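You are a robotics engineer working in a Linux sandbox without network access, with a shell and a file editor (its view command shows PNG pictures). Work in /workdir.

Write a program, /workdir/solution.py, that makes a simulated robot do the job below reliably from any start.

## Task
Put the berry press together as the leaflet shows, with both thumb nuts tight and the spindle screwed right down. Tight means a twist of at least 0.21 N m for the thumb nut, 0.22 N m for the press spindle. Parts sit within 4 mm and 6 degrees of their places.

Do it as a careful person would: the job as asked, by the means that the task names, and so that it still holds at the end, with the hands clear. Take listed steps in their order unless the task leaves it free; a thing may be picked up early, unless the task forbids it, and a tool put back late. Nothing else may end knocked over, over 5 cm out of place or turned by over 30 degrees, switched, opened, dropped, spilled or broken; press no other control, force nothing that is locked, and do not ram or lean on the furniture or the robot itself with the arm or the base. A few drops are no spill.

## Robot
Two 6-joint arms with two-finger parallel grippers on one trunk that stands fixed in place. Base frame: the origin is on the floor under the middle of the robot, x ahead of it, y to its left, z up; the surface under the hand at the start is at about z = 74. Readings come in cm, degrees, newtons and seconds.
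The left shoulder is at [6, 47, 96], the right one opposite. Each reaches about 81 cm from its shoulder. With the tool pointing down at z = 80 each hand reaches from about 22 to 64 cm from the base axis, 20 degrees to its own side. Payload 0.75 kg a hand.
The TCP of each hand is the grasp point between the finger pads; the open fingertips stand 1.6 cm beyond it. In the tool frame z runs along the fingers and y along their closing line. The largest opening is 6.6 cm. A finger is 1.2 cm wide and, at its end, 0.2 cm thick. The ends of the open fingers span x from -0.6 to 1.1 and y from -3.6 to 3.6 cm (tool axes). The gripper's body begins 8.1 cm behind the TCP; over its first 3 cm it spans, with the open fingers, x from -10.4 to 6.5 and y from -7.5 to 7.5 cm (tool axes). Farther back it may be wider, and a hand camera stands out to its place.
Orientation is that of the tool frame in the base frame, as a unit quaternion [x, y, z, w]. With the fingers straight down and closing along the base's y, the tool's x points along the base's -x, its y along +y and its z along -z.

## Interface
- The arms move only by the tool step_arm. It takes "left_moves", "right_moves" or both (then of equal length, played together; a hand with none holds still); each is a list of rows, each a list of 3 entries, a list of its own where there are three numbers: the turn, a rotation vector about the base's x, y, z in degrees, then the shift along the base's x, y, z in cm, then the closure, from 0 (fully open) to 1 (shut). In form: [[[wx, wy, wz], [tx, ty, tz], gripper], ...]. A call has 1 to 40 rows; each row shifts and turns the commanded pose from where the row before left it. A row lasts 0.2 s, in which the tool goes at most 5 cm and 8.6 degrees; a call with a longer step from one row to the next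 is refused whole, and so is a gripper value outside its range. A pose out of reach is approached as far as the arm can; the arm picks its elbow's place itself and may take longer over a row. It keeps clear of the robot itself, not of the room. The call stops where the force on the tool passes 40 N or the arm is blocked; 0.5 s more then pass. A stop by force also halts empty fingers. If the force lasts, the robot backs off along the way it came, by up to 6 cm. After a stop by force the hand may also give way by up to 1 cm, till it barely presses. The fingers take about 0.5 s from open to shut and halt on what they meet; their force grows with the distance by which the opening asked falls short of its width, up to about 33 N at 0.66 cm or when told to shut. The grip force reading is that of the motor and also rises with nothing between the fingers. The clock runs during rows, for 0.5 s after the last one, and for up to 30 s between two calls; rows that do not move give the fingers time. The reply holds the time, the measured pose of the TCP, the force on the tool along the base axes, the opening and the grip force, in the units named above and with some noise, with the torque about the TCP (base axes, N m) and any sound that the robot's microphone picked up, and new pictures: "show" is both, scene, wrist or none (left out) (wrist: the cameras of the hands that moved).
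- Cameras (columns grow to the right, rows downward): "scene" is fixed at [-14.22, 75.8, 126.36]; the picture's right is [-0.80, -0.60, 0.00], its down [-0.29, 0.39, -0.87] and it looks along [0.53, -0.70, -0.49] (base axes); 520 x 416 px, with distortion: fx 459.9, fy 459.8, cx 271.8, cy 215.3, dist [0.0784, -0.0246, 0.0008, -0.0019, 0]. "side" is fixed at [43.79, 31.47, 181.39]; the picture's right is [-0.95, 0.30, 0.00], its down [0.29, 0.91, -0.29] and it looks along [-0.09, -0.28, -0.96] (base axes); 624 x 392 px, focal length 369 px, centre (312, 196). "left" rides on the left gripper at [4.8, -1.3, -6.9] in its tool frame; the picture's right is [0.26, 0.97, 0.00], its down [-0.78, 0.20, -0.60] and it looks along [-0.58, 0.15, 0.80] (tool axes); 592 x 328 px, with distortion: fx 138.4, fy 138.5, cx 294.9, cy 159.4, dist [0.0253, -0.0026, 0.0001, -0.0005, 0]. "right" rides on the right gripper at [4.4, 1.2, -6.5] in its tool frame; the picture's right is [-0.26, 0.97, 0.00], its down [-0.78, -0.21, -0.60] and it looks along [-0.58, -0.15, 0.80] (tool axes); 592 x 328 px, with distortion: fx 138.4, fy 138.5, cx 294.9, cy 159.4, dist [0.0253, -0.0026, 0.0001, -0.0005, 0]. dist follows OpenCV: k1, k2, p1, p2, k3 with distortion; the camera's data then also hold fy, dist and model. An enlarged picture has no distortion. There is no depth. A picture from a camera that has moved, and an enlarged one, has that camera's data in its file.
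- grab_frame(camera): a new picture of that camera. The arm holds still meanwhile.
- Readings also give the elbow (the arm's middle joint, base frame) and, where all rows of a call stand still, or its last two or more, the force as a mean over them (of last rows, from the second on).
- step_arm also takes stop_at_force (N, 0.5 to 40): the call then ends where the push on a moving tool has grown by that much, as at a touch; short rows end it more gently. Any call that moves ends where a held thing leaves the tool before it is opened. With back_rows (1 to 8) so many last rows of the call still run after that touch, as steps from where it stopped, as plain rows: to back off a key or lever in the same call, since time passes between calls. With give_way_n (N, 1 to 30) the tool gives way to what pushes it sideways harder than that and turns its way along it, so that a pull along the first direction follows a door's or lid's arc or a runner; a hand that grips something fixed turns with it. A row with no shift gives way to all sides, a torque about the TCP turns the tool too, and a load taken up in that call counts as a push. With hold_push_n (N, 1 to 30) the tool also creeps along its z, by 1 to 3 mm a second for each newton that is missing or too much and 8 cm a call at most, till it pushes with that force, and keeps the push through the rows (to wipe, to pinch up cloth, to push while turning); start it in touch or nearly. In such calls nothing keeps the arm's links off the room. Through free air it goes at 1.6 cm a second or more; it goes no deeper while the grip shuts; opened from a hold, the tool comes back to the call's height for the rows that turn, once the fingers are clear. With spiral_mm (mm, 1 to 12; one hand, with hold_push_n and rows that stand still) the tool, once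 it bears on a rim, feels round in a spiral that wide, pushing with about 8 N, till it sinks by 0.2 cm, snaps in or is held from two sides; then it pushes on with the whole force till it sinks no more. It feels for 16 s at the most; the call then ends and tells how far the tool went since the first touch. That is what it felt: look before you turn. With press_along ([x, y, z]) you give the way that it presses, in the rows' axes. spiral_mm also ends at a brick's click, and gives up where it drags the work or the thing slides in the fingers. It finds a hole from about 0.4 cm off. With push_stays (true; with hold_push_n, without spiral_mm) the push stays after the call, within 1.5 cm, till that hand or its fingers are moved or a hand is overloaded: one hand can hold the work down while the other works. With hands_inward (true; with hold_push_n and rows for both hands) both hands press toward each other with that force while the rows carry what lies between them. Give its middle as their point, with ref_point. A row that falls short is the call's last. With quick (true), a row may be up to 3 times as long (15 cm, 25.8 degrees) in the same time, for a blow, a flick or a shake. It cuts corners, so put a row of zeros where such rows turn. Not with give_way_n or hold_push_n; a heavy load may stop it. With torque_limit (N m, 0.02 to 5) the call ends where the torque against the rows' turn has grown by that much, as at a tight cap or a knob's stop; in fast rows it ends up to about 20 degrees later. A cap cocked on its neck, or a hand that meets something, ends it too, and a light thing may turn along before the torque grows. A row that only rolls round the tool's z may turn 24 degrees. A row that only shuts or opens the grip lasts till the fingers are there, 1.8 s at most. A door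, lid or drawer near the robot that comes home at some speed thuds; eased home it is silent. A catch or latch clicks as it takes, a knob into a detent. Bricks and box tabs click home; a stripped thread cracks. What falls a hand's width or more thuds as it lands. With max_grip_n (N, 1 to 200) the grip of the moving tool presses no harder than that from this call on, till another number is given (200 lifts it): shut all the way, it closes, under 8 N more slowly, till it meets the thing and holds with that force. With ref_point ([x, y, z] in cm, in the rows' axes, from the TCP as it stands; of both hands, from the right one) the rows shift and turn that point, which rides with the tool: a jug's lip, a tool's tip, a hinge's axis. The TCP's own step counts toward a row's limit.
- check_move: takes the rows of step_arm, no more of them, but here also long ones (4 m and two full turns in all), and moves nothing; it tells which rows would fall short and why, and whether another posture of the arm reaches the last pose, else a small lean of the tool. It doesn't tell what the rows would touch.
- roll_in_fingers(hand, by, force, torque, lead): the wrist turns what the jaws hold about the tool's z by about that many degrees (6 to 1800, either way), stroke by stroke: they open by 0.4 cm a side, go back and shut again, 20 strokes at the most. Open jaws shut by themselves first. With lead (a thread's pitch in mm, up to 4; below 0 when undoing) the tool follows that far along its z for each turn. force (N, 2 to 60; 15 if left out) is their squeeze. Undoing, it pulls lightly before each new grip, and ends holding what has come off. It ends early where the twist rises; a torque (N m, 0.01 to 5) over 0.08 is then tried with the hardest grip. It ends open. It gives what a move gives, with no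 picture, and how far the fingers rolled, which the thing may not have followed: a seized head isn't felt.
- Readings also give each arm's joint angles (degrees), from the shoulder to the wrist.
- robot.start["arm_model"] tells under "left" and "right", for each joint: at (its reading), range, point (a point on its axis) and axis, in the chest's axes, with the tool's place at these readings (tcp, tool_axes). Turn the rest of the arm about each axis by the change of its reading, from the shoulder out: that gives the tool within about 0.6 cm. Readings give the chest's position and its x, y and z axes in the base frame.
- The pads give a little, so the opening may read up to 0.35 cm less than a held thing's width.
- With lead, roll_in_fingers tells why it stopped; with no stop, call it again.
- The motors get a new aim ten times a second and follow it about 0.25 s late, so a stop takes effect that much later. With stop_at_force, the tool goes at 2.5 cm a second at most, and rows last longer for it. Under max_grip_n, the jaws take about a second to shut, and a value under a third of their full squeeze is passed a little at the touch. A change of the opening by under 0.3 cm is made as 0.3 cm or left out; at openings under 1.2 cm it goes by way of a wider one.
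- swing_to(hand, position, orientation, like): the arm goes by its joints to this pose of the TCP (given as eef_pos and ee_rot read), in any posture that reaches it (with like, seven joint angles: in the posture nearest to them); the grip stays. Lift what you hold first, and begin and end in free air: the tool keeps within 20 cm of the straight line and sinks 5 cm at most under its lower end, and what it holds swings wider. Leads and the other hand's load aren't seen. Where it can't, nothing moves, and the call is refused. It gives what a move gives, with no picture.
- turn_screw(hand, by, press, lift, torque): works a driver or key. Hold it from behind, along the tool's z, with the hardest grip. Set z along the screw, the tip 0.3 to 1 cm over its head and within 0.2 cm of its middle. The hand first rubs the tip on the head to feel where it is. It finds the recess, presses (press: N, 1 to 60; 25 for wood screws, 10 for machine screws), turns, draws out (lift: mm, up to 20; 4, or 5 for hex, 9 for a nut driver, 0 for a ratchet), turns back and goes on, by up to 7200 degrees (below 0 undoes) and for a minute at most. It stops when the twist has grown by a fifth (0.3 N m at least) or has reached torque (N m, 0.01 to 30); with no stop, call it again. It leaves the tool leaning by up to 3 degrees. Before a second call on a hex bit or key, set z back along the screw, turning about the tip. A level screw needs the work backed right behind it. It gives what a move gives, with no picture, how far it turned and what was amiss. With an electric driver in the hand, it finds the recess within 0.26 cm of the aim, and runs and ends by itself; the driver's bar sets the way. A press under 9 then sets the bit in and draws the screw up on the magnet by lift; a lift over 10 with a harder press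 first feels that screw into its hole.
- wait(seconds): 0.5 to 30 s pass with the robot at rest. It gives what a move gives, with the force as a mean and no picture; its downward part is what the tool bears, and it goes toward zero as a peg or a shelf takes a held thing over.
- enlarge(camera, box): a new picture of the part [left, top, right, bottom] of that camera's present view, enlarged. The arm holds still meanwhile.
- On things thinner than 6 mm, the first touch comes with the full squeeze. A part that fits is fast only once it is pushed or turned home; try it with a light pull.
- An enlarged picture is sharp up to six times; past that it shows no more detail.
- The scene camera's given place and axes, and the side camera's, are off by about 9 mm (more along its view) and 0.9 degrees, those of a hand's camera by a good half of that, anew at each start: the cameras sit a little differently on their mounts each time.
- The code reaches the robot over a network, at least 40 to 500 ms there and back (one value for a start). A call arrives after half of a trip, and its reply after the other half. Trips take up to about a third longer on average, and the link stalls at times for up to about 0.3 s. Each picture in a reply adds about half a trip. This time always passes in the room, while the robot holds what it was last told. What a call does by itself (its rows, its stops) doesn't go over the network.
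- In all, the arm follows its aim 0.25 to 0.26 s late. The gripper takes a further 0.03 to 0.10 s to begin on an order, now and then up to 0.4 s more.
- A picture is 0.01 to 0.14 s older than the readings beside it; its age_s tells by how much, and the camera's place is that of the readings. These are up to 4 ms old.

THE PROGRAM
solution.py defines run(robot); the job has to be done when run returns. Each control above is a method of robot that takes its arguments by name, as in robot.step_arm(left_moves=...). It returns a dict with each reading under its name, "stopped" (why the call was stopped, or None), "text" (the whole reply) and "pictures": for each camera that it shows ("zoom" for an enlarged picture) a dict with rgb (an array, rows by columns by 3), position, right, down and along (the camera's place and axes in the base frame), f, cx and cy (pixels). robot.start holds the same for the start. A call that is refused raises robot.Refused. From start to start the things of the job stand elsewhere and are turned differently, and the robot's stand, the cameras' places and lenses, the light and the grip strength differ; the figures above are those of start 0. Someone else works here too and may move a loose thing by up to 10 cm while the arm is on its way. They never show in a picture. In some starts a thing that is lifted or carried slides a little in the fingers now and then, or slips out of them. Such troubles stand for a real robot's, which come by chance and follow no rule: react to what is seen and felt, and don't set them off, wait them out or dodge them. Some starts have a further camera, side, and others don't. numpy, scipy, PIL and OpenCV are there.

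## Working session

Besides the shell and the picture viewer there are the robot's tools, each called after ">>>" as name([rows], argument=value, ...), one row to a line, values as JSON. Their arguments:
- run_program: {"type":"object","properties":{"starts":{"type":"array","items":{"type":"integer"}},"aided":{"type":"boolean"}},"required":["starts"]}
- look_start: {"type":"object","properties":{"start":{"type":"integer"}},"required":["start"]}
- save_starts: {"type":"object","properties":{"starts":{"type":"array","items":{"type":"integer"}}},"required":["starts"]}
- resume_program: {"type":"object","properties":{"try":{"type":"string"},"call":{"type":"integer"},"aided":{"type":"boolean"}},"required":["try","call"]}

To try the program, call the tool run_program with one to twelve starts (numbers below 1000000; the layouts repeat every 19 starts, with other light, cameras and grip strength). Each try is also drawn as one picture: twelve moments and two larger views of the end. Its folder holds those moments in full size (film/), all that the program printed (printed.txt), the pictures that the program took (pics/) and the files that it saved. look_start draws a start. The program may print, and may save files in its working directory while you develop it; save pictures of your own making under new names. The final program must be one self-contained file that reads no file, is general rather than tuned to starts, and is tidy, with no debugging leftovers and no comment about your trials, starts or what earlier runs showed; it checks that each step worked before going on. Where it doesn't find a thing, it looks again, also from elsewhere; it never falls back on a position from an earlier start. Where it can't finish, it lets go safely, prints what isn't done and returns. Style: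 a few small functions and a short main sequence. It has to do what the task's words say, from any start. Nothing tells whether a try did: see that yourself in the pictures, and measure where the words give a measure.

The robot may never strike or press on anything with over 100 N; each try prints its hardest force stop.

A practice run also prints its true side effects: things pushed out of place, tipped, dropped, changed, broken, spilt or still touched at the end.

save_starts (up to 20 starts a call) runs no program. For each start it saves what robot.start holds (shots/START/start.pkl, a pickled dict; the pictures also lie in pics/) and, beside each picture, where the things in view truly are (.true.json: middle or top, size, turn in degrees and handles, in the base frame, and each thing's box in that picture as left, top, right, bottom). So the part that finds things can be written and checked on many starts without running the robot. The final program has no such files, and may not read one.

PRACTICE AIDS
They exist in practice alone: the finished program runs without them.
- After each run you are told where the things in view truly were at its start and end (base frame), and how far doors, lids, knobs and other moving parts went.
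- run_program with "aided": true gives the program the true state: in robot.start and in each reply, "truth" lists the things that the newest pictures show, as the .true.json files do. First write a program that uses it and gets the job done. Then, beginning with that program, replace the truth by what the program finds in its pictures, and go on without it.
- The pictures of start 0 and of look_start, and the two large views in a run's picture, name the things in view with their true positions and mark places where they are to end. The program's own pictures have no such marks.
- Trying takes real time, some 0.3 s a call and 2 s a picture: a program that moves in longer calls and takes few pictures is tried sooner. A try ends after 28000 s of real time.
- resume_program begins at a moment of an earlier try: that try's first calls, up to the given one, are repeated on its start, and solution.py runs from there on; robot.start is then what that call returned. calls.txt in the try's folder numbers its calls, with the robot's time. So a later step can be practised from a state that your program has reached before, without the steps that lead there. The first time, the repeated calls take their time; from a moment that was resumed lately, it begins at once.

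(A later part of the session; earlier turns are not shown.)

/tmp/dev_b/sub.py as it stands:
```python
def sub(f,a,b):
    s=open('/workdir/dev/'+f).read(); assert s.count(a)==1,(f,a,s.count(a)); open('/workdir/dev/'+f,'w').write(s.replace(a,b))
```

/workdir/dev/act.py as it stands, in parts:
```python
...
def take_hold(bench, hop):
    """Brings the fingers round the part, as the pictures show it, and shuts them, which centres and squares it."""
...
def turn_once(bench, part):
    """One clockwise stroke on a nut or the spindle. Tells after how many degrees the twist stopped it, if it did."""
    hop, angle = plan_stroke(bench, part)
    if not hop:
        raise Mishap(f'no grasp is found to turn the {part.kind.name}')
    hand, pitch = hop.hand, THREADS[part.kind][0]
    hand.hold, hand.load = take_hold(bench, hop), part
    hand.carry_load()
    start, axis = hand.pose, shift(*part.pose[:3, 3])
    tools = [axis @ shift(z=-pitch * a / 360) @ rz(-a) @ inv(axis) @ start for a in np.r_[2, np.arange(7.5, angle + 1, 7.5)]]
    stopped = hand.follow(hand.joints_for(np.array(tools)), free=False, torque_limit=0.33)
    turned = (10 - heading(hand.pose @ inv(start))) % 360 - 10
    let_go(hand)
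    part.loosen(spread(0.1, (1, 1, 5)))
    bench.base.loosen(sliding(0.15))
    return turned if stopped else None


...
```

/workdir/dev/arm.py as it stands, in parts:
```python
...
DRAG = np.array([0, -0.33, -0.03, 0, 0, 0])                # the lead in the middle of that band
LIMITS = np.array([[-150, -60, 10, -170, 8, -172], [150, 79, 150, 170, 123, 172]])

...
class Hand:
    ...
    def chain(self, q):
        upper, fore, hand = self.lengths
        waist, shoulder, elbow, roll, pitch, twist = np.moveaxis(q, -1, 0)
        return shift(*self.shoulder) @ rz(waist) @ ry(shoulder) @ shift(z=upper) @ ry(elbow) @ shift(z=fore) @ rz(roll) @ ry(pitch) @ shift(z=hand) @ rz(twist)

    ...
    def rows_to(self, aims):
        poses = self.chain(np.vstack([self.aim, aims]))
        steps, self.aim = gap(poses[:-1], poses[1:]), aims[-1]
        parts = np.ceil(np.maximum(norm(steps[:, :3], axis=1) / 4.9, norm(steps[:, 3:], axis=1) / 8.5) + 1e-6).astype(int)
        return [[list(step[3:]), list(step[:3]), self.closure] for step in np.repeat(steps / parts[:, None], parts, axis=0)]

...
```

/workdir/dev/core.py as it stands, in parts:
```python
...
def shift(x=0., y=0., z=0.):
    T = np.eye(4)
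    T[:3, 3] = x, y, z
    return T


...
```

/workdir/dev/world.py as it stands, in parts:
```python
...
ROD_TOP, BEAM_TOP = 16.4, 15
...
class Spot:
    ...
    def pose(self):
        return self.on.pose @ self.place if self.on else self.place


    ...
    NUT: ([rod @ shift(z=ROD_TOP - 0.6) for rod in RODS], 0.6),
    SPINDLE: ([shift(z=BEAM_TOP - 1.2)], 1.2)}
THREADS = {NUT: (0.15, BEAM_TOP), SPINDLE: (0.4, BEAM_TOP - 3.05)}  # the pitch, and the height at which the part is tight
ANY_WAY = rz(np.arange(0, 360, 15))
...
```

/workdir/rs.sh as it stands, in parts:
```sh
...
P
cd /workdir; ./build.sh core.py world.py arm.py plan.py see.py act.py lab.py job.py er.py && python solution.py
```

View /workdir/runs/033_start1/film.png

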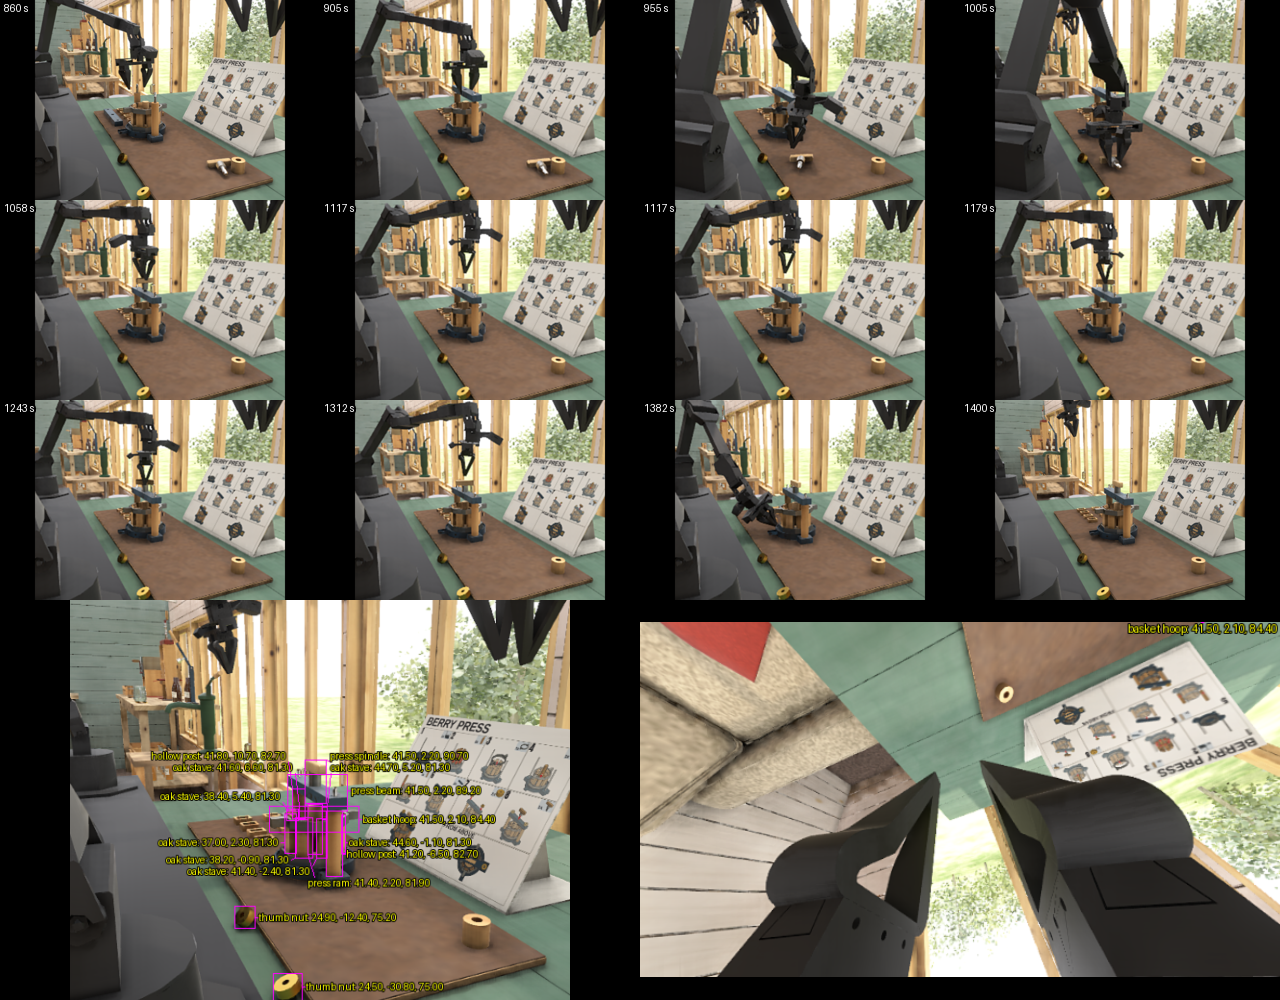

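```bash
cd /workdir/dev; python - <<'P'
from sub import sub
sub('world.py',"SPINDLE: (0.4, BEAM_TOP - 3.05)","SPINDLE: (0.175, BEAM_TOP - 3)")
sub('world.py',"SPINDLE: ([shift(z=BEAM_TOP - 1.2)], 1.2)}","SPINDLE: ([shift(z=BEAM_TOP - 1.4)], 1.4)}")
sub('arm.py','''LIMITS = ''','''SAG = np.array([0, 0.55, 0.5, 0, 0, 0])                    # a further lag, which the force doesn't show
LIMITS = ''')
sub('arm.py','poses = self.chain(np.vstack([self.aim, aims]))','poses = self.chain(np.vstack([self.aim, aims]) - SAG)')
sub('act.py','''    hand, pitch = hop.hand, THREADS[part.kind][0]
    hand.hold, hand.load = take_hold(bench, hop), part
''','''    hand, (pitch, end) = hop.hand, THREADS[part.kind]
    hand.hold, hand.load = take_hold(bench, hop), part
    pace = 7.5 if part.pose[2, 3] > end + 0.25 else 5
''')
sub('act.py','np.r_[2, np.arange(7.5, angle + 1, 7.5)]','np.r_[2, np.arange(pace, angle + 1, pace)]')
P
cd ..; ls runs | tr '\n' ' '; grep -h identify runs/02[89]*/log.txt runs/030*/log.txt | sed 's/  */ /g' | awk '{print}' | cut -c1-140 | awk '{split($5,a,"q"); if (a[2]<0.6) print}' | head -70
```

```text
002_start3 003_start3 004_start1 004_start14 004_start8 005_start8 006_start8 007_start1 007_start8 008_start1 008_start8 009_start1 009_start17 009_start4 010_start14 010_start17 010_start4 010_start7 011_start1 012_start1 013_start1 013_start16 013_start3 014_start1 014_start16 014_start3 015_start3 016_start16 016_start3 017_start3 018_start3 019_start15 019_start3 020_start15 021_start15 022_start15 023_start15 024_start15 025_start15 026_start15 027_start1 027_start14 027_start17 027_start6 028_start14 029_start14 030_start1 030_start14 030_start2 030_start3 030_start4 030_start9 031_start1 032_start1 033_start1 [27 26s] identify ram q0.23 [ -8.23 -28.18 3.95] lean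 135 true-est [ 0.43 -4.62 0.75] tilt 0 yaw 46.0
[29 26s] identify nut q0.58 [-20.1 -14.28 -0.01] lean 54 true-est [ 0.1 -0.12 0.11] tilt 53 yaw 88.0
[38 44s] identify spindle q0.59 [ 1.2 -31.67 1.09] lean 90 true-est [-0. 0.07 0.01] tilt 90 yaw 161.0
[42 54s] identify nut q0.52 [-20.51 -32.85 -0.19] lean 20 true-est [ 0.11 0.05 -0.01] tilt 22 yaw -88.0
[31 28s] identify nut q0.53 [-18.4 -32.5 0.83] lean 0 true-est [ 0. 0. -0.03] tilt 0 yaw -132.0
[38 49s] identify spindle q0.42 [ 10.87 -29.5 1.23] lean 113 true-est [-0.17 0.1 0.17] tilt 112 yaw 122.0
[25 31s] identify ram q0.15 [-26.31 -25.96 1.67] lean 113 true-est [ 17.11 -15.04 2.63] tilt 23 yaw -100.0
[34 50s] identify ram q0.39 [ -9.14 -41.14 4.25] lean 23 true-est [-0.06 0.14 0.05] tilt 23 yaw -100.0
[36 50s] identify spindle q0.48 [ 7.2 -30.26 1.07] lean 89 true-est [0. 0.06 0.03] tilt 90 yaw 89.0
[38 50s] identify nut q0.18 [ -7.37 -39.55 0.27] lean 9 true-est [-4.53 7.65 0.53] tilt 0 yaw 164.0
[42 65s] identify ram q0.47 [ -9.24 -41.09 4.29] lean 23 true-est [0.04 0.09 0.01] tilt 23 yaw -100.0
[34 50s] identify spindle q0.44 [ 10.26 -28.67 1.13] lean 90 true-est [-0.06 -0.03 -0.03] tilt 90 yaw -113.0
[23 23s] identify hoop q0.20 [11.48 5.5 3.64] lean 53 true-est [-15.98 -26. -2.84] tilt 0 yaw -90.0
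[27 23s] identify nut q0.37 [-20.19 -17.01 0.33] lean 93 true-est [-0.11 -0.19 -0.23] tilt 90 yaw -91.0
[29 23s] identify nut q0.36 [-20.19 -16.98 0.36] lean 93 true-est [-0.11 -0.22 -0.26] tilt 90 yaw -91.0
[36 41s] identify ram q0.35 [ -5.18 -37.33 2.6 ] lean 94 true-est [-0.82 2.53 2.1 ] tilt 0 yaw -143.0
[42 49s] identify nut q0.50 [-18.82 -32.42 0.77] lean 5 true-est [-0.08 0.12 0.03] tilt 0 yaw -13.0
[44 49s] identify nut q0.43 [-20.26 -17.45 0.2 ] lean 92 true-est [-0.04 0.25 -0.1 ] tilt 90 yaw -91.0
[34 50s] identify spindle q0.46 [ 2.67 -30.87 1.04] lean 91 true-est [0.03 0.17 0.06] tilt 90 yaw 150.0
```

```bash
cd /workdir; ls dev; wc -l dev/{core,world,arm,plan,see,act,lab,job,e8}.py; cat build.sh rs.sh
```

```text
G2.pkl
act.py
arm.py
base0.py
bundle.py
cal.pkl
core.py
dbg.py
e1.py
e2.py
e3.py
e4.py
e5.py
e6.py
e7.py
e8.py
e9.py
er.py
geo.py
job.py
kin.py
kin2.py
lab.py
lab2.py
ld.py
mock.py
o10.py
o11.py
o12.py
o13.py
o14.py
o15.py
o16.py
o4.py
o5.py
o6.py
o7.py
o8.py
o9.py
offl.py
offl2.py
offl3.py
offl4.py
offl5.py
offl6.py
offl7.py
offl8.py
plan.py
see.py
sub.py
t1.py
t10.py
t11.py
t12.py
t13.py
t14.py
t2.py
t3.py
t4.py
t5.py
t6.py
t7.py
t8.py
t9.py
t9b.py
vis.py
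world.py
  326 dev/core.py
  219 dev/world.py
  219 dev/arm.py
  249 dev/plan.py
  354 dev/see.py
  322 dev/act.py
  118 dev/lab.py
   12 dev/job.py
    5 dev/e8.py
 1824 total
#!/bin/bash
# usage: build.sh file1 file2 ... -> solution.py
( echo "import os; os.environ['OMP_NUM_THREADS']=os.environ['OPENBLAS_NUM_THREADS']='1'"; for f in "$@"; do grep -v -E '^from (vis|kin2|geo|base0|core|world|arm|plan|see|act|lab) import' dev/$f; done ) > solution.py
#!/bin/bash
# rs.sh RUN N [until] : build a resuming solution
cat > /workdir/dev/er.py <<P
UNTIL='$3'
@guarded
def run(robot):
    bench,*_=resume(robot,'$1/ck$2.pkl')
    print('left:',job(bench))
    for hand in bench.hands: park(bench,hand)
P
cd /workdir; ./build.sh core.py world.py arm.py plan.py see.py act.py lab.py job.py er.py && python solution.py
```

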